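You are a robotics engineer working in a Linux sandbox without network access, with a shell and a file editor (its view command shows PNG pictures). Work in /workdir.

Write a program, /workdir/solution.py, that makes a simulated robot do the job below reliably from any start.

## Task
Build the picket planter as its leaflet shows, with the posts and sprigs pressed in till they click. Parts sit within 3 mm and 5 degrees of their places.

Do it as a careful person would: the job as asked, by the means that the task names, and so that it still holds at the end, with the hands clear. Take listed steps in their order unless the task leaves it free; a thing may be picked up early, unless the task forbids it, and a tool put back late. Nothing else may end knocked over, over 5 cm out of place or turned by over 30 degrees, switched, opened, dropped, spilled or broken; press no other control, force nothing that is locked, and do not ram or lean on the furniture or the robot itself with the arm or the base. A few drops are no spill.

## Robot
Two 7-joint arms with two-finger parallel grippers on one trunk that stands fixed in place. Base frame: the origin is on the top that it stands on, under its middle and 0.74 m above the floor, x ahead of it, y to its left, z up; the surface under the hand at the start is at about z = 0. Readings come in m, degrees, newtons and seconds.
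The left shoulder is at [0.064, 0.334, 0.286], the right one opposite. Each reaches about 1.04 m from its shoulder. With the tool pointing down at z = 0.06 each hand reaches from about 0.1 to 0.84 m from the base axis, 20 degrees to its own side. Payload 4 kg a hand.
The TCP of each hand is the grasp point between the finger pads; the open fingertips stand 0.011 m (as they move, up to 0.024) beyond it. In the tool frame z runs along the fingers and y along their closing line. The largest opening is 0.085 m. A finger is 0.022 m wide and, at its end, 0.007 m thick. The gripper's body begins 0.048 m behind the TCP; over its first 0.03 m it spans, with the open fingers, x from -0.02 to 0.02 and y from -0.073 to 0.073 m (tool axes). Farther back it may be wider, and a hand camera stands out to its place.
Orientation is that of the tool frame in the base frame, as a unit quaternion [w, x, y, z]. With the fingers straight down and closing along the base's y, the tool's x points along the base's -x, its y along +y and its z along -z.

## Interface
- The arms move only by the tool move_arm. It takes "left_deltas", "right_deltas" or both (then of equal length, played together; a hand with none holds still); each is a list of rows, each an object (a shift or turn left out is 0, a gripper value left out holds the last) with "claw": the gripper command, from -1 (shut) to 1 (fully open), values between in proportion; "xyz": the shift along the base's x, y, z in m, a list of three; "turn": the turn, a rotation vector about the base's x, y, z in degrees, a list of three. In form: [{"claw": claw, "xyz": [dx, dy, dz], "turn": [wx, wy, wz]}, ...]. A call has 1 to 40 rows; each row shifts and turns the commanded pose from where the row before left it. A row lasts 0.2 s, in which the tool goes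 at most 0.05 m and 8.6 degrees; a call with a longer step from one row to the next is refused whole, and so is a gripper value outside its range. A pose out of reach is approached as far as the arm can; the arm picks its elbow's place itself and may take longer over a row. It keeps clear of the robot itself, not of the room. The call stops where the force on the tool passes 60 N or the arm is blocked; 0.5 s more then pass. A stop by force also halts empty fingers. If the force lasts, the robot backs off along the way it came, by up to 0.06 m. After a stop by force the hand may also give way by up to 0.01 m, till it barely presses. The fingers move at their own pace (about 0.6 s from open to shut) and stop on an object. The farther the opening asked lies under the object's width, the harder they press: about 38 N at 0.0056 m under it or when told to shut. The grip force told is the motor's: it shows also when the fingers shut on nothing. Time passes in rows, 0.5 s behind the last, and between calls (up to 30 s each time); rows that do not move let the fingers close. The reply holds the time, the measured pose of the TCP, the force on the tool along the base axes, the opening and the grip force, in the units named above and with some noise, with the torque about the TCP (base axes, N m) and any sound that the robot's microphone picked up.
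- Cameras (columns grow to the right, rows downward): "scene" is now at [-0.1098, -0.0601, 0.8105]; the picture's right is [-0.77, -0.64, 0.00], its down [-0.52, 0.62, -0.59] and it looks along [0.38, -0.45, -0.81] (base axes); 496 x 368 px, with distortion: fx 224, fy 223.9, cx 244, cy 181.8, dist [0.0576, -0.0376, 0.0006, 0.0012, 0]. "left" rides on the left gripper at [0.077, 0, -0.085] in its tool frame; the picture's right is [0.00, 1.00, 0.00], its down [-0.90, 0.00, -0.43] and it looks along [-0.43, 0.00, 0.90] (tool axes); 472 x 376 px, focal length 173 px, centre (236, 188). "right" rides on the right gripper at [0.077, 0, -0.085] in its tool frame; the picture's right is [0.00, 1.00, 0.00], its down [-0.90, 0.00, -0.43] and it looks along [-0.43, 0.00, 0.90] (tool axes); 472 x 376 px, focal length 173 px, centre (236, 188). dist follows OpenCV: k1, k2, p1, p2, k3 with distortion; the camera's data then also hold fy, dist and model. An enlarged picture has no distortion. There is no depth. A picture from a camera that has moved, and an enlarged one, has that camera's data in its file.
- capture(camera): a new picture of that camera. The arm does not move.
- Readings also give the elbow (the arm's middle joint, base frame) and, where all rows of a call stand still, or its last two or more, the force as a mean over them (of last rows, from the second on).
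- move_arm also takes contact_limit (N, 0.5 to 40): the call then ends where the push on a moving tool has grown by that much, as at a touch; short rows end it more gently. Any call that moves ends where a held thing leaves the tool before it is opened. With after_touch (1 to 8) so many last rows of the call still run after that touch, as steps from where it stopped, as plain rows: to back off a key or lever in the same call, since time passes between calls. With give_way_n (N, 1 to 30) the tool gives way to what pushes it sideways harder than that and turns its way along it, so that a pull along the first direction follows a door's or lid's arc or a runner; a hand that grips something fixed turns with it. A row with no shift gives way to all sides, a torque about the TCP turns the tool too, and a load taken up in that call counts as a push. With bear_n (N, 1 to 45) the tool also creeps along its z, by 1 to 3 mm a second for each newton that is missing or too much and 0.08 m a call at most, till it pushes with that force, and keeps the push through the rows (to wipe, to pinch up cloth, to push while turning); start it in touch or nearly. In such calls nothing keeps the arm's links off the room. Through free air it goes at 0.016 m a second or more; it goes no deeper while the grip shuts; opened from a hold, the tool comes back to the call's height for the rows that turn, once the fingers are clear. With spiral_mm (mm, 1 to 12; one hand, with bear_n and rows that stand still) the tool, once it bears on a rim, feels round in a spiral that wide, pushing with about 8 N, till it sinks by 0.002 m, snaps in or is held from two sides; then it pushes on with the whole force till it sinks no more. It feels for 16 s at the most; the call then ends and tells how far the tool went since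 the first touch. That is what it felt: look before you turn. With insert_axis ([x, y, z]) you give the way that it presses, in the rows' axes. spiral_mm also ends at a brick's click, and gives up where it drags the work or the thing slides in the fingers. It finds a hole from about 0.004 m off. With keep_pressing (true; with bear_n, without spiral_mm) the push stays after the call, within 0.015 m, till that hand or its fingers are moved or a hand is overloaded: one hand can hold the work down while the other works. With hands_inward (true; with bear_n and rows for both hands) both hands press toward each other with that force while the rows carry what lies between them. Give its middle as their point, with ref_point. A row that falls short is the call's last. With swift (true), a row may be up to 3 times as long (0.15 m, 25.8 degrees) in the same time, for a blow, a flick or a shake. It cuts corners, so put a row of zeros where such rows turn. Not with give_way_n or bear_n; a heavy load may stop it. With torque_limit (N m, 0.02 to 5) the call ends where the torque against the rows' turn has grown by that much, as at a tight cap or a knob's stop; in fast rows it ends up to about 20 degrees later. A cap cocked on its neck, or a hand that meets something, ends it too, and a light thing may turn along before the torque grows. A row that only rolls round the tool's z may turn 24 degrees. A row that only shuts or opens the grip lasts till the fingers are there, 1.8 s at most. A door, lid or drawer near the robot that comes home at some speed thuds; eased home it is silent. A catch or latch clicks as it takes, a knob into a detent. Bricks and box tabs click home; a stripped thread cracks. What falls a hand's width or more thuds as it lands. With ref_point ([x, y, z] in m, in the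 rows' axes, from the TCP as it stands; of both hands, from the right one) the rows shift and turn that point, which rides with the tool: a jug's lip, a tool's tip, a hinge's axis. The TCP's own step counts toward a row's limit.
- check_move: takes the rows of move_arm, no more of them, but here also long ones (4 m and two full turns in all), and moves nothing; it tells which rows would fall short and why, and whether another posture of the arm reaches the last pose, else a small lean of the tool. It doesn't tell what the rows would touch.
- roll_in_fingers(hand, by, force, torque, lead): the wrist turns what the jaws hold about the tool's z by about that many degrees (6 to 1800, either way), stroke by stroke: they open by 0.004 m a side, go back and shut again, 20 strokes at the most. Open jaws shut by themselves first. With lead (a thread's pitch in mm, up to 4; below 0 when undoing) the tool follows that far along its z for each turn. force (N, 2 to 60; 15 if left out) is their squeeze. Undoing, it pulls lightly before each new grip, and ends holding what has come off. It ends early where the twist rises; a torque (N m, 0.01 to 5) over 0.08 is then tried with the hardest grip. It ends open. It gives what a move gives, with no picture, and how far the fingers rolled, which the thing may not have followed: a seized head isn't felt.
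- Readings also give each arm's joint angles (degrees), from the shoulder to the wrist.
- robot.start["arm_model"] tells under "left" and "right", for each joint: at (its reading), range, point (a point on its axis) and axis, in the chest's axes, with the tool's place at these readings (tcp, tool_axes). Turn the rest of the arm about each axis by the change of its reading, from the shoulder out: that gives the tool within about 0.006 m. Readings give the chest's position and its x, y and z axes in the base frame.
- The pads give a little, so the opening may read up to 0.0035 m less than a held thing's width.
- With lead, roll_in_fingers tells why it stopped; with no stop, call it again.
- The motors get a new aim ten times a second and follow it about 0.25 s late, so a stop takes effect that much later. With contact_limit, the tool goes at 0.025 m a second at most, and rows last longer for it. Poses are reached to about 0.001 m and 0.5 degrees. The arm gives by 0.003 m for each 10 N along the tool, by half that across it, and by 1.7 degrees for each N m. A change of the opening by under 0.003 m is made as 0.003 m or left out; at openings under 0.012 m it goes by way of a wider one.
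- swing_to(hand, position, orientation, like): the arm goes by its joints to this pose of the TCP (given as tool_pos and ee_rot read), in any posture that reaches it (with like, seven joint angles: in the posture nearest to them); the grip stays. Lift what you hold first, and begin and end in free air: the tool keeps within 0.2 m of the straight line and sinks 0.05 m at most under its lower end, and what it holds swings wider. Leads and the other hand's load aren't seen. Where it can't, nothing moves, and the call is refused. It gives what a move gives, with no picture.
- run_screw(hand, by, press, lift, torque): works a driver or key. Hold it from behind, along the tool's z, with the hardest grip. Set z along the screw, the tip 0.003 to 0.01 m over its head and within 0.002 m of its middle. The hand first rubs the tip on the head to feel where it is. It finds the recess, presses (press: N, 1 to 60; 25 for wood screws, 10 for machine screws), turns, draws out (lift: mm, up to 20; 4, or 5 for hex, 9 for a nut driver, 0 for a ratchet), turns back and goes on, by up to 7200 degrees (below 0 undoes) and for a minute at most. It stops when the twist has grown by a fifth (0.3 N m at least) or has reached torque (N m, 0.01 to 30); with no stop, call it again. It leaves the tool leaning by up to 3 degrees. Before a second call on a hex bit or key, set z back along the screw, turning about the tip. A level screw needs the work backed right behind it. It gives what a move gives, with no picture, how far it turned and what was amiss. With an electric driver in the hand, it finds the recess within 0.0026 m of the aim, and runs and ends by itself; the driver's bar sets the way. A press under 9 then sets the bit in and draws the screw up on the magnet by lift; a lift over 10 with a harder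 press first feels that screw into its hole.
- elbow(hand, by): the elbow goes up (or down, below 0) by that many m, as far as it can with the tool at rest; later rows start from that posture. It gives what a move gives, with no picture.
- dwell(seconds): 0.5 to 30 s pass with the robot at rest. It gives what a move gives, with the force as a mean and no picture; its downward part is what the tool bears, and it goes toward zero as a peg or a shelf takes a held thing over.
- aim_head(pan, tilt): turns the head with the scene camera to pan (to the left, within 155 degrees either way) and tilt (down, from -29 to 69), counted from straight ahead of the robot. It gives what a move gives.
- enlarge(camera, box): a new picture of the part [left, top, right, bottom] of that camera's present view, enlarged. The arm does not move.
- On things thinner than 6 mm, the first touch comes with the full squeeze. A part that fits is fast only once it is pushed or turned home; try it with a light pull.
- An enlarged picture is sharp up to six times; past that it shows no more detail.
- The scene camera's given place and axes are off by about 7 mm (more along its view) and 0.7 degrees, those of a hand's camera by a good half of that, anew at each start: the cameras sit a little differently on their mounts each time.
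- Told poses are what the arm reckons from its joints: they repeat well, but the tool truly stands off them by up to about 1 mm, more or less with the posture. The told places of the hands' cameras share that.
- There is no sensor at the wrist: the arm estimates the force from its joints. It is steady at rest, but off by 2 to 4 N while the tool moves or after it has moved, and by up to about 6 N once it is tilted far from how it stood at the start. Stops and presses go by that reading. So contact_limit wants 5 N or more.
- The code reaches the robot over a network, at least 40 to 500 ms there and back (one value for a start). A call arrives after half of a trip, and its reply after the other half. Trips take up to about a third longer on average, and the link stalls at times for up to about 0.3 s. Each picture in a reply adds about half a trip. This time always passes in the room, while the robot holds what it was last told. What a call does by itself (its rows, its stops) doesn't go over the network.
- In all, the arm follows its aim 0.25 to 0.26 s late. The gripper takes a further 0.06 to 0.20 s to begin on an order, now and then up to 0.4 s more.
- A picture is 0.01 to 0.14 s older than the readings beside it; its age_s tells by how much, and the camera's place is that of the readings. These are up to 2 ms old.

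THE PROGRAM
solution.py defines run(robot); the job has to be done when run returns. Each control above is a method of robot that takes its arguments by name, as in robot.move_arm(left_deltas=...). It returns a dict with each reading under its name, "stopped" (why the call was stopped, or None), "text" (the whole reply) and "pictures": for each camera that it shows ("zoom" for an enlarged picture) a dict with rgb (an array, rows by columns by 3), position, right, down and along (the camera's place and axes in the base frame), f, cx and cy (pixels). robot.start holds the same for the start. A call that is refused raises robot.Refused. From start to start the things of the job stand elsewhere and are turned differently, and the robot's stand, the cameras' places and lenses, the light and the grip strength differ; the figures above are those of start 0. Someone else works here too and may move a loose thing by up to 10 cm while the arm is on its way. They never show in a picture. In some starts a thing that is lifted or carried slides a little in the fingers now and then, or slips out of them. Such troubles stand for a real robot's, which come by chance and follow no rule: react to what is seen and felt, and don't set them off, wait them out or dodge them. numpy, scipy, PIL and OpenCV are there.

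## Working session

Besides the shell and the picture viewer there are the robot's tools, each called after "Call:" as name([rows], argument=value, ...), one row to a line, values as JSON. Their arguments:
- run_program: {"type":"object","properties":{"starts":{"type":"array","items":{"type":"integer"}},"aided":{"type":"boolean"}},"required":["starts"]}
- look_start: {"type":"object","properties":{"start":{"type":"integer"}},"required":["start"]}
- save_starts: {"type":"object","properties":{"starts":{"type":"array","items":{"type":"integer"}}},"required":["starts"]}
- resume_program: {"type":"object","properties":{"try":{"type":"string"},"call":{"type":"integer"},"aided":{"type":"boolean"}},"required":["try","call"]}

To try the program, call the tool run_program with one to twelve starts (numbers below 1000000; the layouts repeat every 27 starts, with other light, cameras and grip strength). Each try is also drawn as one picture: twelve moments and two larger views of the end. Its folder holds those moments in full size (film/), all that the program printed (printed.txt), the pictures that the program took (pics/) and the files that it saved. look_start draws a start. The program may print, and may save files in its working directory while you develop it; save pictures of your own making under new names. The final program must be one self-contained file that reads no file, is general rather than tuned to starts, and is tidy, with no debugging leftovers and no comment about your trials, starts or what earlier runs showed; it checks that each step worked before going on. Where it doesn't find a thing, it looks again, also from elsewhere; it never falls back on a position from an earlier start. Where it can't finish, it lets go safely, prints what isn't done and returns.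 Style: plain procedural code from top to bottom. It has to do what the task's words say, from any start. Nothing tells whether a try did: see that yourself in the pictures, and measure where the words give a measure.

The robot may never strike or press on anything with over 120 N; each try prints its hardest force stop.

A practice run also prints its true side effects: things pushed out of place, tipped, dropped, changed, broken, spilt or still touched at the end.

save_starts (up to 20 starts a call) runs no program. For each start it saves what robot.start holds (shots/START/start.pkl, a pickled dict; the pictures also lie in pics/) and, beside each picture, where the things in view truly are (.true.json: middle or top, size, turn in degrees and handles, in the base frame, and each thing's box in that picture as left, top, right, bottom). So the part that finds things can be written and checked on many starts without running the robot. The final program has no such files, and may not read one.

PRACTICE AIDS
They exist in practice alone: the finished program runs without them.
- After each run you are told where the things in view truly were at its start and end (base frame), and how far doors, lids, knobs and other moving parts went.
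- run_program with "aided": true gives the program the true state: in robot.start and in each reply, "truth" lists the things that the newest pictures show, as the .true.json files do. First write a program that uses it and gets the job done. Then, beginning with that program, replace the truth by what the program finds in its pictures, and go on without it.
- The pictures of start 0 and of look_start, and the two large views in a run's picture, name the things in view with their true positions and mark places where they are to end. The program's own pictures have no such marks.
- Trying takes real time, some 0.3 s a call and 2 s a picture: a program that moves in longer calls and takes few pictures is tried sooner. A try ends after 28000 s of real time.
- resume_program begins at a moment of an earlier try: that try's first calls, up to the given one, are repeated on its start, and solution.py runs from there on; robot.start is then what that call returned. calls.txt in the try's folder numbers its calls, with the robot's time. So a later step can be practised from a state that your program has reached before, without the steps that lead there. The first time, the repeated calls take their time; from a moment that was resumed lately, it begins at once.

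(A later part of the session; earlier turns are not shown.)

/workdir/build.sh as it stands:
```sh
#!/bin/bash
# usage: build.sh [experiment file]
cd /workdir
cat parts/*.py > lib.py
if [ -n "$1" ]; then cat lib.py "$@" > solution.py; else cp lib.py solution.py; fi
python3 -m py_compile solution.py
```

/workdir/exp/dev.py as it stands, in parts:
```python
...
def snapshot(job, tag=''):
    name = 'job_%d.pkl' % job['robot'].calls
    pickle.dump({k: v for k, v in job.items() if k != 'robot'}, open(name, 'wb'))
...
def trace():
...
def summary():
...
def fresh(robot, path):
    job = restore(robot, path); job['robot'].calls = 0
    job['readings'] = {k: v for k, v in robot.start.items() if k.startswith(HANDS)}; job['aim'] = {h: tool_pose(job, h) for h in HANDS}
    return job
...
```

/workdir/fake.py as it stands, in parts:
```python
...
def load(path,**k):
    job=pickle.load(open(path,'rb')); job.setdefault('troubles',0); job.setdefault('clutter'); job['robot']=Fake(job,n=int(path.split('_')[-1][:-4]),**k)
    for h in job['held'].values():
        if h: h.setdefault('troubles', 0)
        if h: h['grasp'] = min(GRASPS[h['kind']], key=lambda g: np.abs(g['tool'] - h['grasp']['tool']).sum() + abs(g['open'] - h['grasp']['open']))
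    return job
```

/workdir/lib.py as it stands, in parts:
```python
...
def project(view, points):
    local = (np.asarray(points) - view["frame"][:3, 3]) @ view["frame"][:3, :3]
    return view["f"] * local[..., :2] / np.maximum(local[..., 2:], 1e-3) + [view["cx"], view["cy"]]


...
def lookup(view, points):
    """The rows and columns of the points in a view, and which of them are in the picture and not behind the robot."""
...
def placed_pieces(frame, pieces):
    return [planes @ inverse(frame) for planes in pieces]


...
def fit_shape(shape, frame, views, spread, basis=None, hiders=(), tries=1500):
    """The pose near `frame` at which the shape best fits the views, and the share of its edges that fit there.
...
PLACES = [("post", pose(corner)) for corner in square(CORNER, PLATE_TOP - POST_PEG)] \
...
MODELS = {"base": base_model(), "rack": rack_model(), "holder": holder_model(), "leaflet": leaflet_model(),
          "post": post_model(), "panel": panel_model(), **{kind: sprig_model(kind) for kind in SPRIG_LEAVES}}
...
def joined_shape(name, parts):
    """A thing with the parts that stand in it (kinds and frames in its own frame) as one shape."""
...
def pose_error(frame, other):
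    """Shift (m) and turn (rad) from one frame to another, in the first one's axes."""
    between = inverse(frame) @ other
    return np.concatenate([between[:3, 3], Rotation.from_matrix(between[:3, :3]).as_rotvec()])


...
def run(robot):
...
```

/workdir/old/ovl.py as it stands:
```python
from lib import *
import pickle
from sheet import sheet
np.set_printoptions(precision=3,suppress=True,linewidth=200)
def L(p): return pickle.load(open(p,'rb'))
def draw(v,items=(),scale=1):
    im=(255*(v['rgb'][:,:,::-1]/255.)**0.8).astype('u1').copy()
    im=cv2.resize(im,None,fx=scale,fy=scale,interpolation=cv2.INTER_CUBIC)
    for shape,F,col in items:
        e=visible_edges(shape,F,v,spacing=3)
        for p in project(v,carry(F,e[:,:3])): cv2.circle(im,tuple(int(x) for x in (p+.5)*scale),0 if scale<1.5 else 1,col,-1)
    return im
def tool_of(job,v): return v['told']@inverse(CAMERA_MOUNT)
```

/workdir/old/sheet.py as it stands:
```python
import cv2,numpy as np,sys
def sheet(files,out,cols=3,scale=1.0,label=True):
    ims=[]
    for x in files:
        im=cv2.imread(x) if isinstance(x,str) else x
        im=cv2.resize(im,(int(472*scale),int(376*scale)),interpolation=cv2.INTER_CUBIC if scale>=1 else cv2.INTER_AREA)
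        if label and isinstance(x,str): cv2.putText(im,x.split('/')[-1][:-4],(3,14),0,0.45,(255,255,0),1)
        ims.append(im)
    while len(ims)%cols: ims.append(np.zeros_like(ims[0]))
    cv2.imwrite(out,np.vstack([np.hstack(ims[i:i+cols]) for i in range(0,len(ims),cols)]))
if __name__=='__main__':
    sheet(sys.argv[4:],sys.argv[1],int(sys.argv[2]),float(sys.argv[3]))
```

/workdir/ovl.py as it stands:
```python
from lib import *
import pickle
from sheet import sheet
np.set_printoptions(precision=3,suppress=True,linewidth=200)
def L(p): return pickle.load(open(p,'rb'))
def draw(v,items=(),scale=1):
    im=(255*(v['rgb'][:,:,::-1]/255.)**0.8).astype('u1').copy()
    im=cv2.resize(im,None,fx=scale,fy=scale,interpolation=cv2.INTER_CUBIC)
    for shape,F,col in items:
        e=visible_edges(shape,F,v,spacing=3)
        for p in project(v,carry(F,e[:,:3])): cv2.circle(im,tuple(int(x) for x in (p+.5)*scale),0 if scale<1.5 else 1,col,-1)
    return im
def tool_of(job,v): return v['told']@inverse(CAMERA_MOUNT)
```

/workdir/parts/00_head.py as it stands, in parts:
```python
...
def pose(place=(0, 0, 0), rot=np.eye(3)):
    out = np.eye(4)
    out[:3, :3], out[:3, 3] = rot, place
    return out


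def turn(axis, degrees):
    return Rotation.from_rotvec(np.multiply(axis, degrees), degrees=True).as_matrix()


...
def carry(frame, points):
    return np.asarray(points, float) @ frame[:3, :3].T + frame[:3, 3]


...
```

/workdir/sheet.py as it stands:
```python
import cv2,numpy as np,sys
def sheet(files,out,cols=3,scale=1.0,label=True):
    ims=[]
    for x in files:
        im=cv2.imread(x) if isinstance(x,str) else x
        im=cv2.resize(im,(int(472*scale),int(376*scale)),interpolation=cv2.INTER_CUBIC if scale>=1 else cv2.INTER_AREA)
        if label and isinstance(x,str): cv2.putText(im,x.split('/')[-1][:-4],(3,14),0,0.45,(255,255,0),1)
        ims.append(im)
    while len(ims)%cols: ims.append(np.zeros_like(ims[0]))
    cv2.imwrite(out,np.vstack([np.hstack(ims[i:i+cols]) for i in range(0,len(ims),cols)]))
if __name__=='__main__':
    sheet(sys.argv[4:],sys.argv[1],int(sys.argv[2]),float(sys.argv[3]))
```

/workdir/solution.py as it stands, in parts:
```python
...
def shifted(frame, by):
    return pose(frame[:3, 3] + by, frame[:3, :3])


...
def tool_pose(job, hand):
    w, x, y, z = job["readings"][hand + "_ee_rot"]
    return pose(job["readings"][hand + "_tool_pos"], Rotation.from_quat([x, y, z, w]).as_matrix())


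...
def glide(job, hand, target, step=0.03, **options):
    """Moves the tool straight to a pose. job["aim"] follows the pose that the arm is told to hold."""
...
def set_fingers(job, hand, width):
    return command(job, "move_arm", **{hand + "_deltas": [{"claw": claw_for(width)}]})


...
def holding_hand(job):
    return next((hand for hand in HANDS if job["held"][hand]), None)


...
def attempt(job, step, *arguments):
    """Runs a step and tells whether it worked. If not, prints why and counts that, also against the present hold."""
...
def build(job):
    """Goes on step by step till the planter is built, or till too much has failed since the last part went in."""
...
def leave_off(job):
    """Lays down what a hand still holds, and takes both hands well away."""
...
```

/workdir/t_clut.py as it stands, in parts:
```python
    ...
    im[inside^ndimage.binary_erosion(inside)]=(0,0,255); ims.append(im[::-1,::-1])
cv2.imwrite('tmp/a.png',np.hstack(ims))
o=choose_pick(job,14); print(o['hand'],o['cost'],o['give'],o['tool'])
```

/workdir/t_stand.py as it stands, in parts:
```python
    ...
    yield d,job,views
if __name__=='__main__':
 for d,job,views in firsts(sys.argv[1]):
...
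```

Call:
run_program(starts=[100,101,102,103,104,105,106,107,108,109,110,111], aided=false)

```text
start 100: the program ran to its end; ended at 1745 s after 668 calls; force stops 0; side effects: none; picture: runs/044_start100/film.png
truly, at the start (base frame, m): planter base middle [0.216, -0.367, 0.026], turned -90.0 degrees; fence panel middle [0.23, -0.175, 0.053], turned -88.0 degrees; fence panel middle [0.28, -0.173, 0.053], turned -88.0 degrees; fence panel middle [0.33, -0.171, 0.053], turned -88.0 degrees; fence panel middle [0.38, -0.169, 0.053], turned -88.0 degrees; corner post middle [0.172, -0.114, 0.058], turned -88.0 degrees; corner post middle [0.174, -0.156, 0.058], turned -88.0 degrees; corner post middle [0.176, -0.198, 0.058], turned -88.0 degrees; corner post middle [0.177, -0.24, 0.058], turned -88.0 degrees; tall mandarin sprig middle [0.335, -0.525, 0.105], turned 90.0 degrees; blossom sprig middle [0.03, -0.598, 0.018], turned -152.0 degrees; blossom sprig middle [0.168, -0.457, 0.033], turned 23.0 degrees; short mandarin sprig middle [0.215, -0.658, 0.025], turned 68.0 degrees; short mandarin sprig middle [0.4, -0.369, 0.025], turned 126.0 degrees; short mandarin sprig middle [0.064, -0.419, 0.019], turned 113.0 degrees; short mandarin sprig middle [0.461, -0.629, 0.025], turned -8.0 degrees
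truly, at the end (base frame, m): planter base middle [0.216, -0.367, 0.026], turned -89.0 degrees; fence panel middle [0.288, -0.366, 0.068], turned -90.0 degrees; fence panel middle [0.215, -0.294, 0.068], turned -180.0 degrees; fence panel middle [0.216, -0.439, 0.068], turned -179.0 degrees; fence panel middle [0.144, -0.367, 0.068], turned -89.0 degrees; corner post middle [0.289, -0.438, 0.057], turned -179.0 degrees; corner post middle [0.287, -0.294, 0.057], turned -89.0 degrees; corner post middle [0.143, -0.295, 0.057], turned -180.0 degrees; tall mandarin sprig middle [0.216, -0.367, 0.129], turned 105.0 degrees; blossom sprig middle [0.216, -0.313, 0.113], turned 51.0 degrees; blossom sprig middle [0.217, -0.421, 0.113], turned -2.0 degrees; short mandarin sprig middle [0.263, -0.339, 0.11], turned 56.0 degrees; short mandarin sprig middle [0.17, -0.394, 0.11], turned 170.0 degrees; short mandarin sprig middle [0.169, -0.34, 0.11], turned -139.0 degrees; short mandarin sprig middle [0.263, -0.393, 0.11], turned 63.0 degrees
The planter is built.

start 101: the program ran to its end; ended at 1800 s after 648 calls; force stops 0; side effects: none; picture: runs/044_start101/film.png
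truly, at the start (base frame, m): planter base middle [0.318, -0.104, 0.026], turned 0.0 degrees; fence panel middle [0.265, 0.075, 0.053], turned -90.0 degrees; fence panel middle [0.315, 0.075, 0.053], turned -90.0 degrees; fence panel middle [0.365, 0.075, 0.053], turned -90.0 degrees; fence panel middle [0.415, 0.075, 0.053], turned -90.0 degrees; corner post middle [0.21, 0.138, 0.058], turned -90.0 degrees; corner post middle [0.21, 0.096, 0.058], turned -90.0 degrees; corner post middle [0.21, 0.054, 0.058], turned -90.0 degrees; corner post middle [0.21, 0.012, 0.058], turned -90.0 degrees; tall mandarin sprig middle [0.331, -0.276, 0.105], turned 105.0 degrees; blossom sprig middle [0.401, -0.403, 0.02], turned -48.0 degrees; blossom sprig middle [0.12, -0.2, 0.018], turned -51.0 degrees; short mandarin sprig middle [0.467, -0.248, 0.025], turned 58.0 degrees; short mandarin sprig middle [0.284, -0.384, 0.053], turned 148.0 degrees; short mandarin sprig middle [0.493, -0.387, 0.025], turned -164.0 degrees; short mandarin sprig middle [0.468, -0.131, 0.025], turned 111.0 degrees
truly, at the end (base frame, m): planter base middle [0.319, -0.105, 0.026], turned 0.0 degrees; fence panel middle [0.319, -0.178, 0.068], turned 180.0 degrees; fence panel middle [0.392, -0.106, 0.068], turned -91.0 degrees; fence panel middle [0.247, -0.105, 0.068], turned -91.0 degrees; fence panel middle [0.32, -0.033, 0.068], turned 0.0 degrees; corner post middle [0.248, -0.032, 0.057], turned 90.0 degrees; corner post middle [0.391, -0.178, 0.057], turned 89.0 degrees; corner post middle [0.392, -0.034, 0.057], turned -180.0 degrees; corner post middle [0.247, -0.176, 0.057], turned 90.0 degrees; tall mandarin sprig middle [0.319, -0.105, 0.129], turned 90.0 degrees; blossom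 sprig middle [0.373, -0.105, 0.113], turned -125.0 degrees; blossom sprig middle [0.265, -0.105, 0.113], turned 64.0 degrees; short mandarin sprig middle [0.293, -0.058, 0.11], turned 22.0 degrees; short mandarin sprig middle [0.346, -0.152, 0.11], turned 24.0 degrees; short mandarin sprig middle [0.292, -0.152, 0.11], turned -34.0 degrees; short mandarin sprig middle [0.347, -0.058, 0.11], turned 39.0 degrees
The planter is built.

start 102: the program ran to its end; ended at 1953 s after 757 calls; force stops 0; side effects: none; picture: runs/044_start102/film.png
truly, at the start (base frame, m): planter base middle [0.238, -0.316, 0.026], turned -96.0 degrees; fence panel middle [0.3, -0.114, 0.053], turned -86.0 degrees; fence panel middle [0.35, -0.111, 0.053], turned -86.0 degrees; fence panel middle [0.4, -0.108, 0.053], turned -86.0 degrees; fence panel middle [0.449, -0.105, 0.053], turned -86.0 degrees; corner post middle [0.241, -0.055, 0.058], turned -86.0 degrees; corner post middle [0.243, -0.097, 0.058], turned -86.0 degrees; corner post middle [0.246, -0.139, 0.058], turned -86.0 degrees; corner post middle [0.249, -0.181, 0.058], turned -86.0 degrees; tall mandarin sprig middle [0.47, -0.364, 0.017], turned -43.0 degrees; blossom sprig middle [0.497, -0.45, 0.027], turned 129.0 degrees; blossom sprig middle [0.516, -0.381, 0.018], turned -73.0 degrees; short mandarin sprig middle [0.445, -0.606, 0.025], turned -63.0 degrees; short mandarin sprig middle [0.125, -0.582, 0.025], turned 59.0 degrees; short mandarin sprig middle [0.185, -0.47, 0.029], turned -74.0 degrees; short mandarin sprig middle [0.475, -0.227, 0.025], turned 21.0 degrees
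truly, at the end (base frame, m): planter base middle [0.238, -0.316, 0.026], turned -96.0 degrees; fence panel middle [0.309, -0.323, 0.068], turned 84.0 degrees; fence panel middle [0.231, -0.388, 0.068], turned -6.0 degrees; fence panel middle [0.166, -0.308, 0.068], turned 84.0 degrees; fence panel middle [0.247, -0.245, 0.068], turned 174.0 degrees; corner post middle [0.302, -0.396, 0.057], turned 173.0 degrees; corner post middle [0.174, -0.237, 0.057], turned 172.0 degrees; corner post middle [0.318, -0.253, 0.057], turned -96.0 degrees; corner post middle [0.159, -0.38, 0.057], turned 175.0 degrees; tall mandarin sprig middle [0.238, -0.316, 0.129], turned 50.0 degrees; blossom sprig middle [0.232, -0.37, 0.113], turned -137.0 degrees; blossom sprig middle [0.244, -0.263, 0.113], turned -52.0 degrees; short mandarin sprig middle [0.189, -0.338, 0.11], turned -65.0 degrees; short mandarin sprig middle [0.282, -0.348, 0.11], turned 64.0 degrees; short mandarin sprig middle [0.288, -0.295, 0.11], turned 5.0 degrees; short mandarin sprig middle [0.195, -0.284, 0.11], turned 20.0 degrees
The planter is built.

start 103: the program ran to its end; ended at 2831 s after 904 calls; force stops 0; side effects: none; picture: runs/044_start103/film.png
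truly, at the start (base frame, m): planter base middle [0.28, -0.53, 0.026], turned -90.0 degrees; fence panel middle [0.241, -0.331, 0.053], turned -93.0 degrees; fence panel middle [0.29, -0.334, 0.053], turned -93.0 degrees; fence panel middle [0.34, -0.336, 0.053], turned -93.0 degrees; fence panel middle [0.39, -0.339, 0.053], turned -93.0 degrees; corner post middle [0.189, -0.266, 0.058], turned -93.0 degrees; corner post middle [0.187, -0.308, 0.058], turned -93.0 degrees; corner post middle [0.185, -0.35, 0.058], turned -93.0 degrees; corner post middle [0.182, -0.391, 0.058], turned -93.0 degrees; tall mandarin sprig middle [0.121, -0.631, 0.017], turned -165.0 degrees; blossom sprig middle [0.487, -0.642, 0.027], turned 130.0 degrees; blossom sprig middle [0.466, -0.84, 0.018], turned -102.0 degrees; short mandarin sprig middle [0.513, -0.745, 0.025], turned -45.0 degrees; short mandarin sprig middle [0.267, -0.826, 0.025], turned -57.0 degrees; short mandarin sprig middle [0.067, -0.683, 0.021], turned -29.0 degrees; short mandarin sprig middle [0.461, -0.534, 0.025], turned -130.0 degrees
truly, at the end (base frame, m): planter base middle [0.281, -0.53, 0.026], turned -90.0 degrees; fence panel middle [0.281, -0.458, 0.068], turned 180.0 degrees; fence panel middle [0.353, -0.531, 0.068], turned 90.0 degrees; fence panel middle [0.281, -0.602, 0.068], turned 180.0 degrees; fence panel middle [0.209, -0.531, 0.068], turned 90.0 degrees; corner post middle [0.353, -0.602, 0.057], turned 180.0 degrees; corner post middle [0.209, -0.458, 0.057], turned -180.0 degrees; corner post middle [0.209, -0.602, 0.057], turned 180.0 degrees; corner post middle [0.353, -0.458, 0.057], turned -90.0 degrees; tall mandarin sprig middle [0.281, -0.53, 0.129], turned 111.0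 degrees; blossom sprig middle [0.281, -0.476, 0.113], turned 158.0 degrees; blossom sprig middle [0.281, -0.584, 0.113], turned -115.0 degrees; short mandarin sprig middle [0.234, -0.503, 0.11], turned 107.0 degrees; short mandarin sprig middle [0.327, -0.557, 0.11], turned -79.0 degrees; short mandarin sprig middle [0.234, -0.557, 0.11], turned 3.0 degrees; short mandarin sprig middle [0.327, -0.503, 0.11], turned 158.0 degrees
Trouble: the short did not go in.
Trouble: the short is not in its hole.
Trouble: the short is not as it was in the fingers.
The planter is built.

start 104: the program ran to its end; ended at 1748 s after 663 calls; force stops 0; side effects: none; picture: runs/044_start104/film.png
truly, at the start (base frame, m): planter base middle [0.249, -0.323, 0.026], turned -168.0 degrees; fence panel middle [0.203, -0.119, 0.053], turned -92.0 degrees; fence panel middle [0.253, -0.12, 0.053], turned -92.0 degrees; fence panel middle [0.303, -0.122, 0.053], turned -92.0 degrees; fence panel middle [0.353, -0.124, 0.053], turned -92.0 degrees; corner post middle [0.15, -0.054, 0.058], turned -92.0 degrees; corner post middle [0.149, -0.096, 0.058], turned -92.0 degrees; corner post middle [0.147, -0.138, 0.058], turned -92.0 degrees; corner post middle [0.146, -0.18, 0.058], turned -92.0 degrees; tall mandarin sprig middle [0.508, -0.444, 0.017], turned -17.0 degrees; blossom sprig middle [0.078, -0.563, 0.018], turned -124.0 degrees; blossom sprig middle [0.315, -0.475, 0.089], turned 90.0 degrees; short mandarin sprig middle [0.51, -0.553, 0.025], turned -36.0 degrees; short mandarin sprig middle [0.28, -0.545, 0.086], turned 90.0 degrees; short mandarin sprig middle [0.484, -0.314, 0.025], turned -45.0 degrees; short mandarin sprig middle [0.335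, -0.637, 0.025], turned -114.0 degrees
truly, at the end (base frame, m): planter base middle [0.249, -0.323, 0.026], turned -168.0 degrees; fence panel middle [0.234, -0.253, 0.068], turned 12.0 degrees; fence panel middle [0.32, -0.309, 0.068], turned -78.0 degrees; fence panel middle [0.263, -0.394, 0.068], turned -168.0 degrees; fence panel middle [0.178, -0.338, 0.068], turned -79.0 degrees; corner post middle [0.334, -0.379, 0.057], turned -169.0 degrees; corner post middle [0.193, -0.408, 0.057], turned -170.0 degrees; corner post middle [0.164, -0.267, 0.057], turned 102.0 degrees; corner post middle [0.305, -0.238, 0.057], turned -79.0 degrees; tall mandarin sprig middle [0.249, -0.323, 0.129], turned 23.0 degrees; blossom sprig middle [0.196, -0.334, 0.113], turned -22.0 degrees; blossom sprig middle [0.302, -0.312, 0.113], turned 130.0 degrees; short mandarin sprig middle [0.285, -0.364, 0.11], turned -127.0 degrees; short mandarin sprig middle [0.266, -0.272, 0.11], turned -137.0 degrees; short mandarin sprig middle [0.213, -0.283, 0.11], turned 131.0 degrees; short mandarin sprig middle [0.232, -0.374, 0.11], turned -81.0 degrees
Trouble: the blossom did not go in.
The planter is built.

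start 105: the program ran to its end; ended at 1999 s after 730 calls; force stops 0; side effects: none; picture: runs/044_start105/film.png
truly, at the start (base frame, m): planter base middle [0.24, -0.529, 0.026], turned -90.0 degrees; fence panel middle [0.3, -0.306, 0.053], turned -94.0 degrees; fence panel middle [0.35, -0.309, 0.053], turned -94.0 degrees; fence panel middle [0.4, -0.313, 0.053], turned -94.0 degrees; fence panel middle [0.449, -0.316, 0.053], turned -94.0 degrees; corner post middle [0.249, -0.24, 0.058], turned -94.0 degrees; corner post middle [0.246, -0.282, 0.058], turned -94.0 degrees; corner post middle [0.243, -0.324, 0.058], turned -94.0 degrees; corner post middle [0.241, -0.366, 0.058], turned -94.0 degrees; tall mandarin sprig middle [0.482, -0.549, 0.017], turned -115.0 degrees; blossom sprig middle [0.178, -0.81, 0.018], turned 113.0 degrees; blossom sprig middle [0.315, -0.675, 0.089], turned 90.0 degrees; short mandarin sprig middle [0.083, -0.629, 0.023], turned 121.0 degrees; short mandarin sprig middle [0.36, -0.835, 0.025], turned -132.0 degrees; short mandarin sprig middle [0.465, -0.622, 0.025], turned 43.0 degrees; short mandarin sprig middle [0.469, -0.782, 0.025], turned 145.0 degrees
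truly, at the end (base frame, m): planter base middle [0.241, -0.529, 0.026], turned -90.0 degrees; fence panel middle [0.241, -0.457, 0.068], turned -180.0 degrees; fence panel middle [0.313, -0.529, 0.068], turned 90.0 degrees; fence panel middle [0.242, -0.602, 0.068], turned 0.0 degrees; fence panel middle [0.169, -0.529, 0.068], turned 90.0 degrees; corner post middle [0.169, -0.601, 0.057], turned 91.0 degrees; corner post middle [0.168, -0.457, 0.057], turned 91.0 degrees; corner post middle [0.313, -0.601, 0.057], turned 0.0 degrees; corner post middle [0.312, -0.457, 0.057], turned -90.0 degrees; tall mandarin sprig middle [0.241, -0.529, 0.129], turned 86.0 degrees; blossom sprig middle [0.241, -0.583, 0.113], turned 4.0 degrees; blossom sprig middle [0.24, -0.475, 0.113], turned 151.0 degrees; short mandarin sprig middle [0.194, -0.556, 0.11], turned 67.0 degrees; short mandarin sprig middle [0.287, -0.502, 0.11], turned -52.0 degrees; short mandarin sprig middle [0.194, -0.502, 0.11], turned 36.0 degrees; short mandarin sprig middle [0.288, -0.556, 0.11], turned -1.0 degrees
Trouble: the part has left the fingers.
Trouble: the planter is not where it was.
The planter is built.

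start 106: the program ran to its end; ended at 2200 s after 764 calls; force stops 0; side effects: none; picture: runs/044_start106/film.png
truly, at the start (base frame, m): planter base middle [0.28, -0.13, 0.026], turned -90.0 degrees; fence panel middle [0.171, 0.083, 0.053], turned -86.0 degrees; fence panel middle [0.221, 0.086, 0.053], turned -86.0 degrees; fence panel middle [0.271, 0.089, 0.053], turned -86.0 degrees; fence panel middle [0.321, 0.093, 0.053], turned -86.0 degrees; corner post middle [0.112, 0.142, 0.058], turned -86.0 degrees; corner post middle [0.115, 0.1, 0.058], turned -86.0 degrees; corner post middle [0.118, 0.058, 0.058], turned -86.0 degrees; corner post middle [0.12, 0.016, 0.058], turned -86.0 degrees; tall mandarin sprig middle [0.437, -0.228, 0.017], turned 28.0 degrees; blossom sprig middle [0.306, -0.465, 0.018], turned -86.0 degrees; blossom sprig middle [0.226, -0.427, 0.018], turned -67.0 degrees; short mandarin sprig middle [0.435, -0.412, 0.025], turned 72.0 degrees; short mandarin sprig middle [0.052, -0.157, 0.025], turned -167.0 degrees; short mandarin sprig middle [0.451, -0.116, 0.025], turned 61.0 degrees; short mandarin sprig middle [0.508, -0.281, 0.027], turned -76.0 degrees
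truly, at the end (base frame, m): planter base middle [0.281, -0.13, 0.026], turned -90.0 degrees; fence panel middle [0.281, -0.058, 0.068], turned 179.0 degrees; fence panel middle [0.281, -0.202, 0.068], turned 180.0 degrees; fence panel middle [0.353, -0.132, 0.068], turned -90.0 degrees; fence panel middle [0.209, -0.131, 0.068], turned 90.0 degrees; corner post middle [0.353, -0.059, 0.057], turned 0.0 degrees; corner post middle [0.352, -0.203, 0.057], turned 89.0 degrees; corner post middle [0.208, -0.202, 0.057], turned 90.0 degrees; corner post middle [0.209, -0.058, 0.057], turned 90.0 degrees; tall mandarin sprig middle [0.281, -0.13, 0.129], turned -107.0 degrees; blossom sprig middle [0.28, -0.184, 0.113], turned -157.0 degrees; blossom sprig middle [0.281, -0.076, 0.113], turned 69.0 degrees; short mandarin sprig middle [0.234, -0.103, 0.11], turned 106.0 degrees; short mandarin sprig middle [0.327, -0.158, 0.11], turned -158.0 degrees; short mandarin sprig middle [0.234, -0.157, 0.11], turned -79.0 degrees; short mandarin sprig middle [0.328, -0.104, 0.11], turned 154.0 degrees
Trouble: the blossom is not where it was.
The planter is built.

start 107: the program ran to its end; ended at 2271 s after 774 calls; force stops 0; side effects: none; picture: runs/044_start107/film.png
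truly, at the start (base frame, m): planter base middle [0.275, -0.319, 0.026], turned -84.0 degrees; fence panel middle [0.247, -0.102, 0.053], turned -98.0 degrees; fence panel middle [0.296, -0.109, 0.053], turned -98.0 degrees; fence panel middle [0.346, -0.115, 0.053], turned -98.0 degrees; fence panel middle [0.395, -0.122, 0.053], turned -98.0 degrees; corner post middle [0.2, -0.033, 0.058], turned -98.0 degrees; corner post middle [0.195, -0.074, 0.058], turned -98.0 degrees; corner post middle [0.189, -0.116, 0.058], turned -98.0 degrees; corner post middle [0.184, -0.157, 0.058], turned -98.0 degrees; tall mandarin sprig middle [0.39, -0.643, 0.017], turned -55.0 degrees; blossom sprig middle [0.179, -0.466, 0.029], turned -60.0 degrees; blossom sprig middle [0.134, -0.642, 0.018], turned -75.0 degrees; short mandarin sprig middle [0.468, -0.635, 0.025], turned -59.0 degrees; short mandarin sprig middle [0.284, -0.623, 0.023], turned -96.0 degrees; short mandarin sprig middle [0.448, -0.326, 0.025], turned -171.0 degrees; short mandarin sprig middle [0.561, -0.529, 0.025], turned 111.0 degrees
truly, at the end (base frame, m): planter base middle [0.276, -0.319, 0.026], turned -85.0 degrees; fence panel middle [0.282, -0.391, 0.068], turned -175.0 degrees; fence panel middle [0.204, -0.326, 0.068], turned 95.0 degrees; fence panel middle [0.269, -0.247, 0.068], turned -175.0 degrees; fence panel middle [0.348, -0.312, 0.068], turned -85.0 degrees; corner post middle [0.211, -0.397, 0.057], turned -175.0 degrees; corner post middle [0.198, -0.254, 0.057], turned 95.0 degrees; corner post middle [0.341, -0.241, 0.057], turned -85.0 degrees; tall mandarin sprig middle [0.276, -0.319, 0.129], turned -28.0 degrees; blossom sprig middle [0.281, -0.373, 0.113], turned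 -56.0 degrees; blossom sprig middle [0.271, -0.265, 0.113], turned 75.0 degrees; short mandarin sprig middle [0.32, -0.288, 0.11], turned -41.0 degrees; short mandarin sprig middle [0.232, -0.35, 0.11], turned -169.0 degrees; short mandarin sprig middle [0.227, -0.296, 0.11], turned 97.0 degrees; short mandarin sprig middle [0.325, -0.341, 0.11], turned 24.0 degrees
Trouble: the post is not as it was in the fingers.
Trouble: the post is not where it was.
The planter is built.

start 108: the program ran to its end; ended at 1697 s after 653 calls; force stops 0; side effects: none; picture: runs/044_start108/film.png
truly, at the start (base frame, m): planter base middle [0.22, -0.368, 0.026], turned -88.0 degrees; fence panel middle [0.177, -0.16, 0.053], turned -92.0 degrees; fence panel middle [0.227, -0.162, 0.053], turned -92.0 degrees; fence panel middle [0.277, -0.163, 0.053], turned -92.0 degrees; fence panel middle [0.327, -0.165, 0.053], turned -92.0 degrees; corner post middle [0.124, -0.095, 0.058], turned -92.0 degrees; corner post middle [0.122, -0.137, 0.058], turned -92.0 degrees; corner post middle [0.121, -0.179, 0.058], turned -92.0 degrees; corner post middle [0.12, -0.221, 0.058], turned -92.0 degrees; tall mandarin sprig middle [0.426, -0.255, 0.017], turned 169.0 degrees; blossom sprig middle [0.24, -0.643, 0.018], turned 85.0 degrees; blossom sprig middle [0.035, -0.521, 0.018], turned -148.0 degrees; short mandarin sprig middle [0.373, -0.368, 0.025], turned -14.0 degrees; short mandarin sprig middle [0.374, -0.663, 0.025], turned 57.0 degrees; short mandarin sprig middle [0.458, -0.57, 0.025], turned -17.0 degrees; short mandarin sprig middle [0.465, -0.361, 0.025], turned -48.0 degrees
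truly, at the end (base frame, m): planter base middle [0.22, -0.372, 0.026], turned -88.0 degrees; fence panel middle [0.293, -0.37, 0.068], turned -88.0 degrees; fence panel middle [0.218, -0.299, 0.068], turned -178.0 degrees; fence panel middle [0.222, -0.444, 0.068], turned -178.0 degrees; fence panel middle [0.148, -0.374, 0.068], turned -88.0 degrees; corner post middle [0.294, -0.441, 0.057], turned -178.0 degrees; corner post middle [0.146, -0.302, 0.057], turned 92.0 degrees; corner post middle [0.29, -0.297, 0.057], turned -88.0 degrees; tall mandarin sprig middle [0.22, -0.372, 0.129], turned 96.0 degrees; blossom sprig middle [0.222, -0.426, 0.113], turned 54.0 degrees; blossom sprig middle [0.218, -0.318, 0.113], turned 49.0 degrees; short mandarin sprig middle [0.172, -0.346, 0.11], turned -94.0 degrees; short mandarin sprig middle [0.266, -0.343, 0.11], turned -40.0 degrees; short mandarin sprig middle [0.268, -0.397, 0.11], turned -140.0 degrees; short mandarin sprig middle [0.174, -0.4, 0.11], turned -154.0 degrees
The planter is built.

start 109: the program ran to its end; ended at 1772 s after 637 calls; force stops 0; side effects: none; picture: runs/044_start109/film.png
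truly, at the start (base frame, m): planter base middle [0.23, -0.48, 0.026], turned -90.0 degrees; fence panel middle [0.205, -0.291, 0.053], turned -85.0 degrees; fence panel middle [0.255, -0.286, 0.053], turned -85.0 degrees; fence panel middle [0.305, -0.282, 0.053], turned -85.0 degrees; fence panel middle [0.354, -0.277, 0.053], turned -85.0 degrees; corner post middle [0.145, -0.233, 0.058], turned -85.0 degrees; corner post middle [0.148, -0.275, 0.058], turned -85.0 degrees; corner post middle [0.152, -0.316, 0.058], turned -85.0 degrees; corner post middle [0.156, -0.358, 0.058], turned -85.0 degrees; tall mandarin sprig middle [0.022, -0.715, 0.017], turned -143.0 degrees; blossom sprig middle [0.475, -0.63, 0.018], turned 35.0 degrees; blossom sprig middle [0.265, -0.625, 0.089], turned 90.0 degrees; short mandarin sprig middle [0.452, -0.438, 0.025], turned -9.0 degrees; short mandarin sprig middle [0.371, -0.52, 0.023], turned -4.0 degrees; short mandarin sprig middle [0.363, -0.79, 0.025], turned -95.0 degrees; short mandarin sprig middle [-0.018, -0.504, 0.025], turned 176.0 degrees
truly, at the end (base frame, m): planter base middle [0.23, -0.48, 0.026], turned -90.0 degrees; fence panel middle [0.23, -0.408, 0.068], turned -180.0 degrees; fence panel middle [0.303, -0.481, 0.068], turned -90.0 degrees; fence panel middle [0.23, -0.553, 0.068], turned 0.0 degrees; fence panel middle [0.158, -0.48, 0.068], turned -90.0 degrees; corner post middle [0.302, -0.408, 0.057], turned -90.0 degrees; corner post middle [0.302, -0.552, 0.057], turned -91.0 degrees; corner post middle [0.158, -0.408, 0.057], turned -180.0 degrees; tall mandarin sprig middle [0.23, -0.48, 0.129], turned 121.0 degrees; blossom sprig middle [0.23, -0.534, 0.113], turned 54.0 degrees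; blossom sprig middle [0.23, -0.426, 0.113], turned -21.0 degrees; short mandarin sprig middle [0.277, -0.507, 0.11], turned -21.0 degrees; short mandarin sprig middle [0.183, -0.453, 0.11], turned -95.0 degrees; short mandarin sprig middle [0.183, -0.507, 0.11], turned 174.0 degrees; short mandarin sprig middle [0.277, -0.453, 0.11], turned 109.0 degrees
Trouble: the short is not as it was in the fingers.
The planter is built.

start 110: the program ran to its end; ended at 1790 s after 658 calls; force stops 0; side effects: none; picture: runs/044_start110/film.png
truly, at the start (base frame, m): planter base middle [0.228, -0.511, 0.026], turned -87.0 degrees; fence panel middle [0.262, -0.3, 0.053], turned -96.0 degrees; fence panel middle [0.312, -0.306, 0.053], turned -96.0 degrees; fence panel middle [0.361, -0.311, 0.053], turned -96.0 degrees; fence panel middle [0.411, -0.316, 0.053], turned -96.0 degrees; corner post middle [0.214, -0.232, 0.058], turned -96.0 degrees; corner post middle [0.209, -0.274, 0.058], turned -96.0 degrees; corner post middle [0.205, -0.316, 0.058], turned -96.0 degrees; corner post middle [0.201, -0.358, 0.058], turned -96.0 degrees; tall mandarin sprig middle [0.416, -0.798, 0.017], turned -60.0 degrees; blossom sprig middle [0.435, -0.479, 0.018], turned 109.0 degrees; blossom sprig middle [0.156, -0.834, 0.017], turned -78.0 degrees; short mandarin sprig middle [0.127, -0.76, 0.027], turned -87.0 degrees; short mandarin sprig middle [0.302, -0.724, 0.051], turned 118.0 degrees; short mandarin sprig middle [0.57, -0.773, 0.025], turned -5.0 degrees; short mandarin sprig middle [0.152, -0.67, 0.023], turned -36.0 degrees
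truly, at the end (base frame, m): planter base middle [0.227, -0.511, 0.026], turned -87.0 degrees; fence panel middle [0.224, -0.439, 0.068], turned -177.0 degrees; fence panel middle [0.299, -0.507, 0.068], turned -87.0 degrees; fence panel middle [0.23, -0.583, 0.068], turned -177.0 degrees; fence panel middle [0.154, -0.514, 0.068], turned 93.0 degrees; corner post middle [0.159, -0.586, 0.057], turned 93.0 degrees; corner post middle [0.302, -0.579, 0.057], turned -177.0 degrees; corner post middle [0.295, -0.436, 0.057], turned -86.0 degrees; corner post middle [0.152, -0.443, 0.057], turned -178.0 degrees; tall mandarin sprig middle [0.227, -0.511, 0.129], turned -40.0 degrees; blossom sprig middle [0.224, -0.457, 0.113], turned 109.0 degrees; blossom sprig middle [0.23, -0.565, 0.113], turned -105.0 degrees; short mandarin sprig middle [0.182, -0.54, 0.11], turned 177.0 degrees; short mandarin sprig middle [0.179, -0.486, 0.11], turned 44.0 degrees; short mandarin sprig middle [0.275, -0.536, 0.11], turned 172.0 degrees; short mandarin sprig middle [0.272, -0.482, 0.11], turned 162.0 degrees
Trouble: the blossom is not in its hole.
The planter is built.

start 111: the program ran to its end; ended at 1713 s after 658 calls; force stops 0; side effects: none; picture: runs/044_start111/film.png
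truly, at the start (base frame, m): planter base middle [0.248, -0.341, 0.026], turned -90.0 degrees; fence panel middle [0.277, -0.132, 0.053], turned -85.0 degrees; fence panel middle [0.327, -0.127, 0.053], turned -85.0 degrees; fence panel middle [0.377, -0.123, 0.053], turned -85.0 degrees; fence panel middle [0.427, -0.119, 0.053], turned -85.0 degrees; corner post middle [0.217, -0.074, 0.058], turned -85.0 degrees; corner post middle [0.221, -0.116, 0.058], turned -85.0 degrees; corner post middle [0.224, -0.157, 0.058], turned -85.0 degrees; corner post middle [0.228, -0.199, 0.058], turned -85.0 degrees; tall mandarin sprig middle [0.452, -0.452, 0.017], turned -169.0 degrees; blossom sprig middle [0.135, -0.577, 0.018], turned 1.0 degrees; blossom sprig middle [0.463, -0.279, 0.018], turned 82.0 degrees; short mandarin sprig middle [0.5, -0.603, 0.023], turned -79.0 degrees; short mandarin sprig middle [0.127, -0.473, 0.025], turned -60.0 degrees; short mandarin sprig middle [0.232, -0.61, 0.019], turned 128.0 degrees; short mandarin sprig middle [0.379, -0.643, 0.019], turned -118.0 degrees
truly, at the end (base frame, m): planter base middle [0.248, -0.342, 0.026], turned -89.0 degrees; fence panel middle [0.247, -0.27, 0.068], turned 1.0 degrees; fence panel middle [0.249, -0.415, 0.068], turned -179.0 degrees; fence panel middle [0.321, -0.341, 0.068], turned 91.0 degrees; fence panel middle [0.176, -0.343, 0.068], turned 91.0 degrees; corner post middle [0.321, -0.413, 0.057], turned -179.0 degrees; corner post middle [0.177, -0.415, 0.057], turned -179.0 degrees; corner post middle [0.32, -0.269, 0.057], turned -90.0 degrees; corner post middle [0.176, -0.271, 0.057], turned -89.0 degrees; tall mandarin sprig middle [0.248, -0.342, 0.129], turned -28.0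 degrees; blossom sprig middle [0.248, -0.288, 0.113], turned -56.0 degrees; blossom sprig middle [0.249, -0.396, 0.113], turned -66.0 degrees; short mandarin sprig middle [0.295, -0.369, 0.11], turned -2.0 degrees; short mandarin sprig middle [0.201, -0.316, 0.11], turned 70.0 degrees; short mandarin sprig middle [0.202, -0.37, 0.11], turned -175.0 degrees; short mandarin sprig middle [0.295, -0.315, 0.11], turned 135.0 degrees
Trouble: the part has left the fingers.
The planter is built.
```

```bash
cd /workdir && md5sum solution.py && ls runs/044_start100 runs/044_start100/film && ls runs/044_start100/pics | tail -8 && ls runs/044_start100/pics | wc -l && tail -5 runs/044_start100/calls.txt && grep -c -i "snap\|click" runs/044_start100/calls.txt; cat runs/044_start100/printed.txt
```

```text
e5da7ba0df7b69bdadfde7bfc556fc8b  solution.py
runs/044_start100:
calls.txt
film
film.png
pics
printed.txt
solution.py

runs/044_start100/film:
00_0s.png
01_44s.png
02_101s.png
03_185s.png
04_267s.png
05_414s.png
06_569s.png
07_891s.png
08_1045s.png
09_1226s.png
10_1531s.png
11_1745s.png
712_zoom.json
712_zoom.png
713_zoom.json
713_zoom.png
717_zoom.json
717_zoom.png
718_zoom.json
718_zoom.png
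240
662 1736.2 s move_arm
663 1739.5 s swing_to
664 1740.9 s swing_to
665 1741.8 s swing_to
666 1744.7 s swing_to
0
The planter is built.
```

View /workdir/runs/044_start100/film.png

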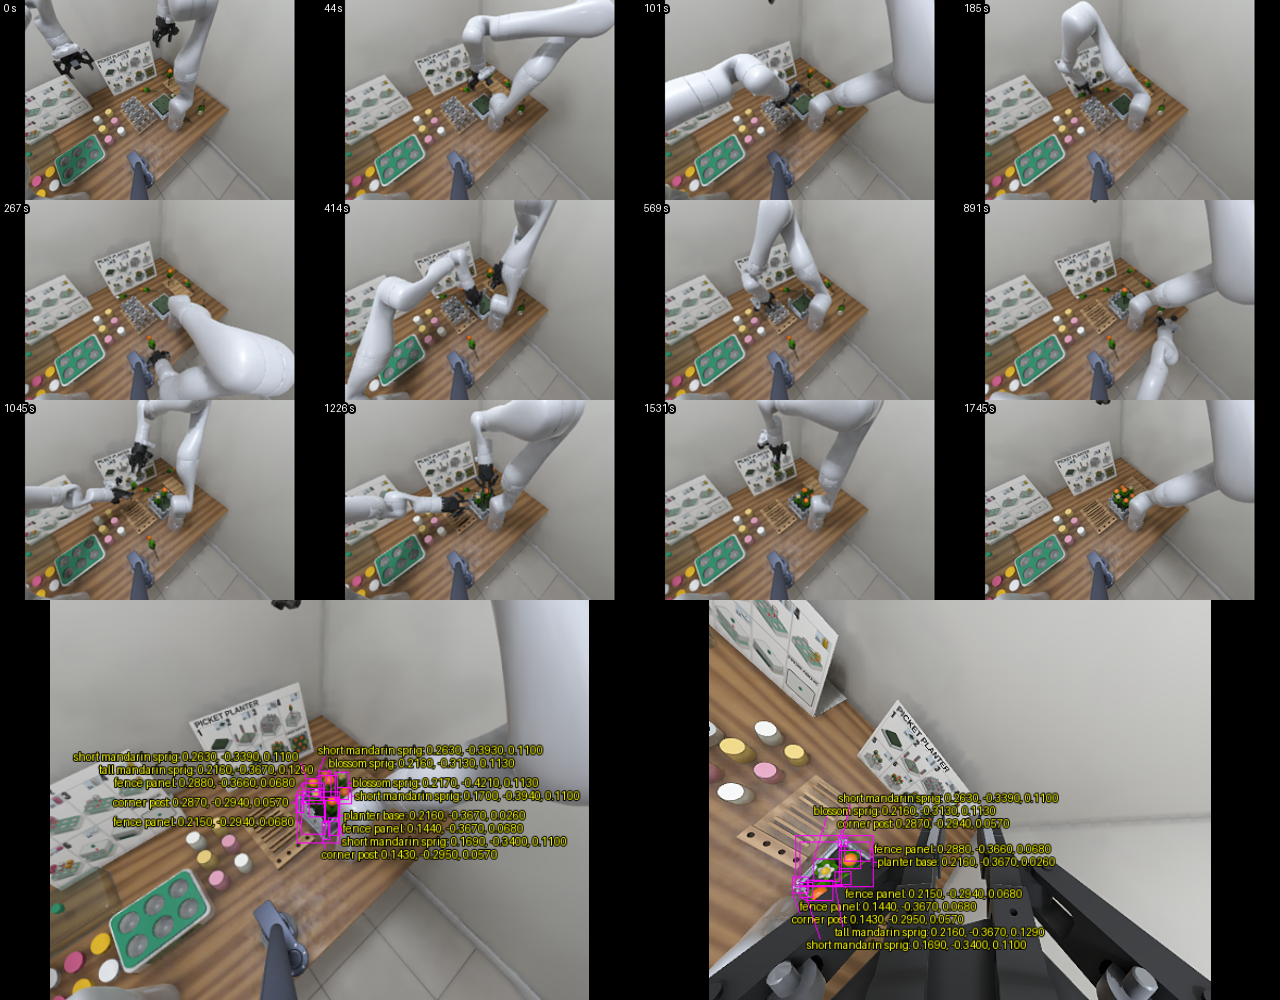

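```bash
cd /workdir && cat runs/044_start100/pics/718_zoom.json | head -c 600; echo; cat > t_post.py <<'EOF'
from ovl import *
import glob,json,sys
from PIL import Image
def view_of(f):
    c=json.load(open(f[:-3]+'json')); F=pose(c['position'],Rotation.from_matrix(np.column_stack([c['right'],c['down'],c['along']])).as_matrix())
    rgb=np.array(Image.open(f).convert('RGB'))
    return dict(frame=F,told=F,rgb=rgb,f=c['f'],cx=c['cx'],cy=c['cy'],free_range=np.full((rgb.shape[0]//4+1,rgb.shape[1]//4+1),9,np.float32))
def check(run,x,y,yaw,corner,n=40):
    base=pose((x,y,0),turn(Z,yaw)); k=min(range(4),key=lambda k:np.linalg.norm((base@PLACES[k][1])[:2,3]-corner))
    rest=joined_shape('base',[p for j,p in enumerate(PLACES[:8]) if j!=k]); out=[]
    for f in sorted(glob.glob(run+'/pics/*zoom.png'))[-n:]:
        v=view_of(f)
        if not lookup(v,carry(base@PLACES[k][1],np.array([[0,0,.1]])))[2].all() or np.linalg.norm(v['frame'][:3,3]-base[:3,3])>0.45: continue
        b,s=fit_shape(rest,base,[v],(8,8,8,1,1,2),tries=400)
        if s<0.3: continue
        home=b@PLACES[k][1]; F,s2=fit_shape(MODELS['post']['shape'],home,[v],(1,1,6,1,1,1),hiders=placed_pieces(b,rest['pieces']),tries=300)
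        out.append((s2,s,pose_error(home,F),v,home,f))
    out.sort(key=lambda o:-o[0]-o[1])
    for o in out[:3]: print(run,o[5][-12:],'share %.2f/%.2f'%o[:2],'off mm',(o[2][:3]*1000).round(1),'deg',np.degrees(o[2][3:]).round(1))
    o=out[0]; im=draw(o[3]); c=project(o[3],carry(o[4],0.08*Z)); cv2.circle(im,tuple(int(a) for a in c),35,(0,0,255),2); cv2.putText(im,run[-3:],(5,25),0,0.9,(255,0,0),2)
    return cv2.resize(im,(472,376))
if __name__=='__main__':
    ims=[check('runs/044_start100',.216,-.367,-89.5,(.145,-.44)),check('runs/044_start107',.276,-.319,-85,(.354,-.384)),
         check('runs/044_start108',.22,-.372,-88,(.15,-.446)),check('runs/044_start109',.23,-.48,-90,(.158,-.552))]
    cv2.imwrite('tmp/a.png',np.vstack([np.hstack(ims[:2]),np.hstack(ims[2:])]))
EOF
python3 t_post.py
```

```text
{"position": [0.3801, -0.4646, 0.3445], "right": [-0.0067, -0.8511, -0.5249], "down": [-0.7694, -0.3308, 0.5464], "along": [-0.6387, 0.4076, -0.6526], "f": 734.2, "cx": 140.3, "cy": 438.9, "age_s": 0.037}
runs/044_start100 507_zoom.png share 0.49/0.60 off mm [-0.1  0.1 -0.8] deg [-0.2 -0.1  0. ]
runs/044_start100 603_zoom.png share 0.64/0.44 off mm [-0.   0.   0.5] deg [-0.3 -0.  -0.1]
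runs/044_start100 508_zoom.png share 0.54/0.51 off mm [ 0.1  0.  -0.6] deg [-0.1  0.1 -0. ]
runs/044_start107 597_zoom.png share 0.65/0.64 off mm [-0.  -0.1 -1. ] deg [ 0.1 -0.  -0. ]
runs/044_start107 741_zoom.png share 0.58/0.64 off mm [-0. -0. -1.] deg [ 0.1 -0.   0. ]
runs/044_start107 755_zoom.png share 0.47/0.74 off mm [-0.   0.  -0.5] deg [-0. -0. -0.]
runs/044_start108 485_zoom.png share 0.75/0.48 off mm [-0.1  0.   0.3] deg [-0.1 -0.2  0. ]
runs/044_start108 486_zoom.png share 0.70/0.45 off mm [ 0.1  0.1 -0.6] deg [-0. -0. -0.]
runs/044_start108 582_zoom.png share 0.67/0.42 off mm [-0.1  0.   0.9] deg [-0.  -0.1 -0.1]
runs/044_start109 465_zoom.png share 0.71/0.52 off mm [-0.2  0.2 -0.5] deg [-0.1 -0.2  0.1]
runs/044_start109 466_zoom.png share 0.60/0.53 off mm [ 0.1  0.1 -0.7] deg [-0.  0.  0.]
runs/044_start109 547_zoom.png share 0.58/0.43 off mm [0.  0.  0.7] deg [-0.1  0.  -0. ]
```

View /workdir/tmp/a.png

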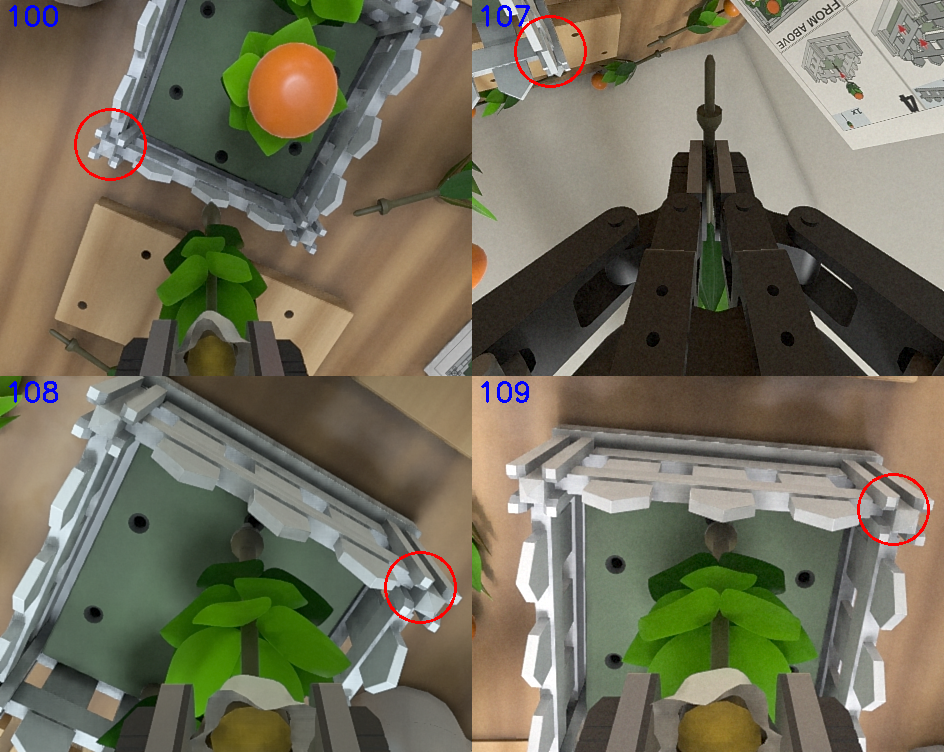

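```bash
cd /workdir && for d in runs/029* runs/034* runs/028*; do echo -n "$(basename $d):$(grep -c 'snap' $d/printed.txt)/$(grep -c '^PRESS' $d/printed.txt) "; done; echo; for d in runs/02[2-9]* runs/034*; do awk -v d=$(basename $d) '/^(PICK|PASS|SET|LAY)/{last=$1" "$5" "$6} /^  (grip|refit)|creep/{n++} /^(PICK|PASS|SET|LAY)/{n=0} /left the fingers|slipped out/{print d, last, "after", n, "looks"}' $d/printed.txt; done; for s in 105 111; do grep -B6 -A1 dwell runs/044_start$s/calls.txt | tr '\n' ';'; echo; done; grep -c . runs/044*/printed.txt | tr '\n' ' '
```

```text
029_start29:11/0 029_start32:11/1 029_start35:11/0 029_start36:11/0 029_start37:11/0 029_start38:11/0 029_start39:11/0 029_start41:11/0 029_start42:11/0 029_start44:11/0 029_start45:11/0 029_start47:11/0 034_start27:11/1 034_start28:11/0 034_start30:11/0 034_start31:11/0 034_start33:11/0 034_start34:11/0 034_start40:10/0 034_start43:11/0 034_start49:11/0 034_start51:11/0 034_start52:11/0 034_start72:10/0 028_start1:11/0 028_start19:11/0 028_start21:11/1 028_start23:11/1 028_start26:11/0 028_start3:11/1 028_start4:11/0 028_start6:4/4 
026_start0 SET 7 Lt-10/20 after 0 looks
029_start41 PICK short Rl-90/26 after 2 looks
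029_start42 SET 14 Rt-48/45 after 0 looks
034_start40 SET 14 Lt-12/45 after 0 looks
034_start51 PICK tall Rt120/45 after 2 looks
034_start72 PICK panel Rt-30/20 after 1 looks
034_start72 SET 12 Rt0/45 after 4 looks
320 705.2 s enlarge;321 706.8 s move_arm;322 709.9 s move_arm;323 711.2 s move_arm;324 712.4 s move_arm;325 713.2 s move_arm;326 715.3 s dwell;327 720.6 s swing_to;
358 755.1 s swing_to;359 755.1 s enlarge;360 759.4 s move_arm;361 762.5 s move_arm;362 763.5 s move_arm;363 764.9 s move_arm;364 766.9 s dwell;365 770.4 s swing_to;
runs/044_start100/printed.txt:1 runs/044_start101/printed.txt:1 runs/044_start102/printed.txt:1 runs/044_start103/printed.txt:4 runs/044_start104/printed.txt:2 runs/044_start105/printed.txt:3 runs/044_start106/printed.txt:2 runs/044_start107/printed.txt:3 runs/044_start108/printed.txt:1 runs/044_start109/printed.txt:2 runs/044_start110/printed.txt:2 runs/044_start111/printed.txt:2 
```

```bash
cd /workdir && cp solution.py final_044.py && cat > exp/e45.py <<'EOF'

def run(robot):
    trace()
    shift, spin = eval(open('/workdir/tmp/spot.txt').read())
    job = fresh(robot, '/workdir/runs/034_start40/job_637.pkl')
    hand = holding_hand(job); tool = tool_pose(job, hand)
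    glide(job, hand, shifted(tool, shift[2] * Z))
    glide(job, hand, pose(tool[:3, 3] + shift, turn(spin, 1) @ tool[:3, :3]))
    set_fingers(job, hand, 0.06); glide(job, hand, shifted(job['aim'][hand], 0.08 * Z)); set_fingers(job, hand, 0)
    job['troubles'] = 7
    try:
        attempt(job, recover); build(job); leave_off(job)
    finally: snapshot(job); summary()
EOF
echo "(0,0,0.01),(0,0,0)" > tmp/spot.txt; ./build.sh exp/dev.py exp/e45.py
```

```text
(no output)
```

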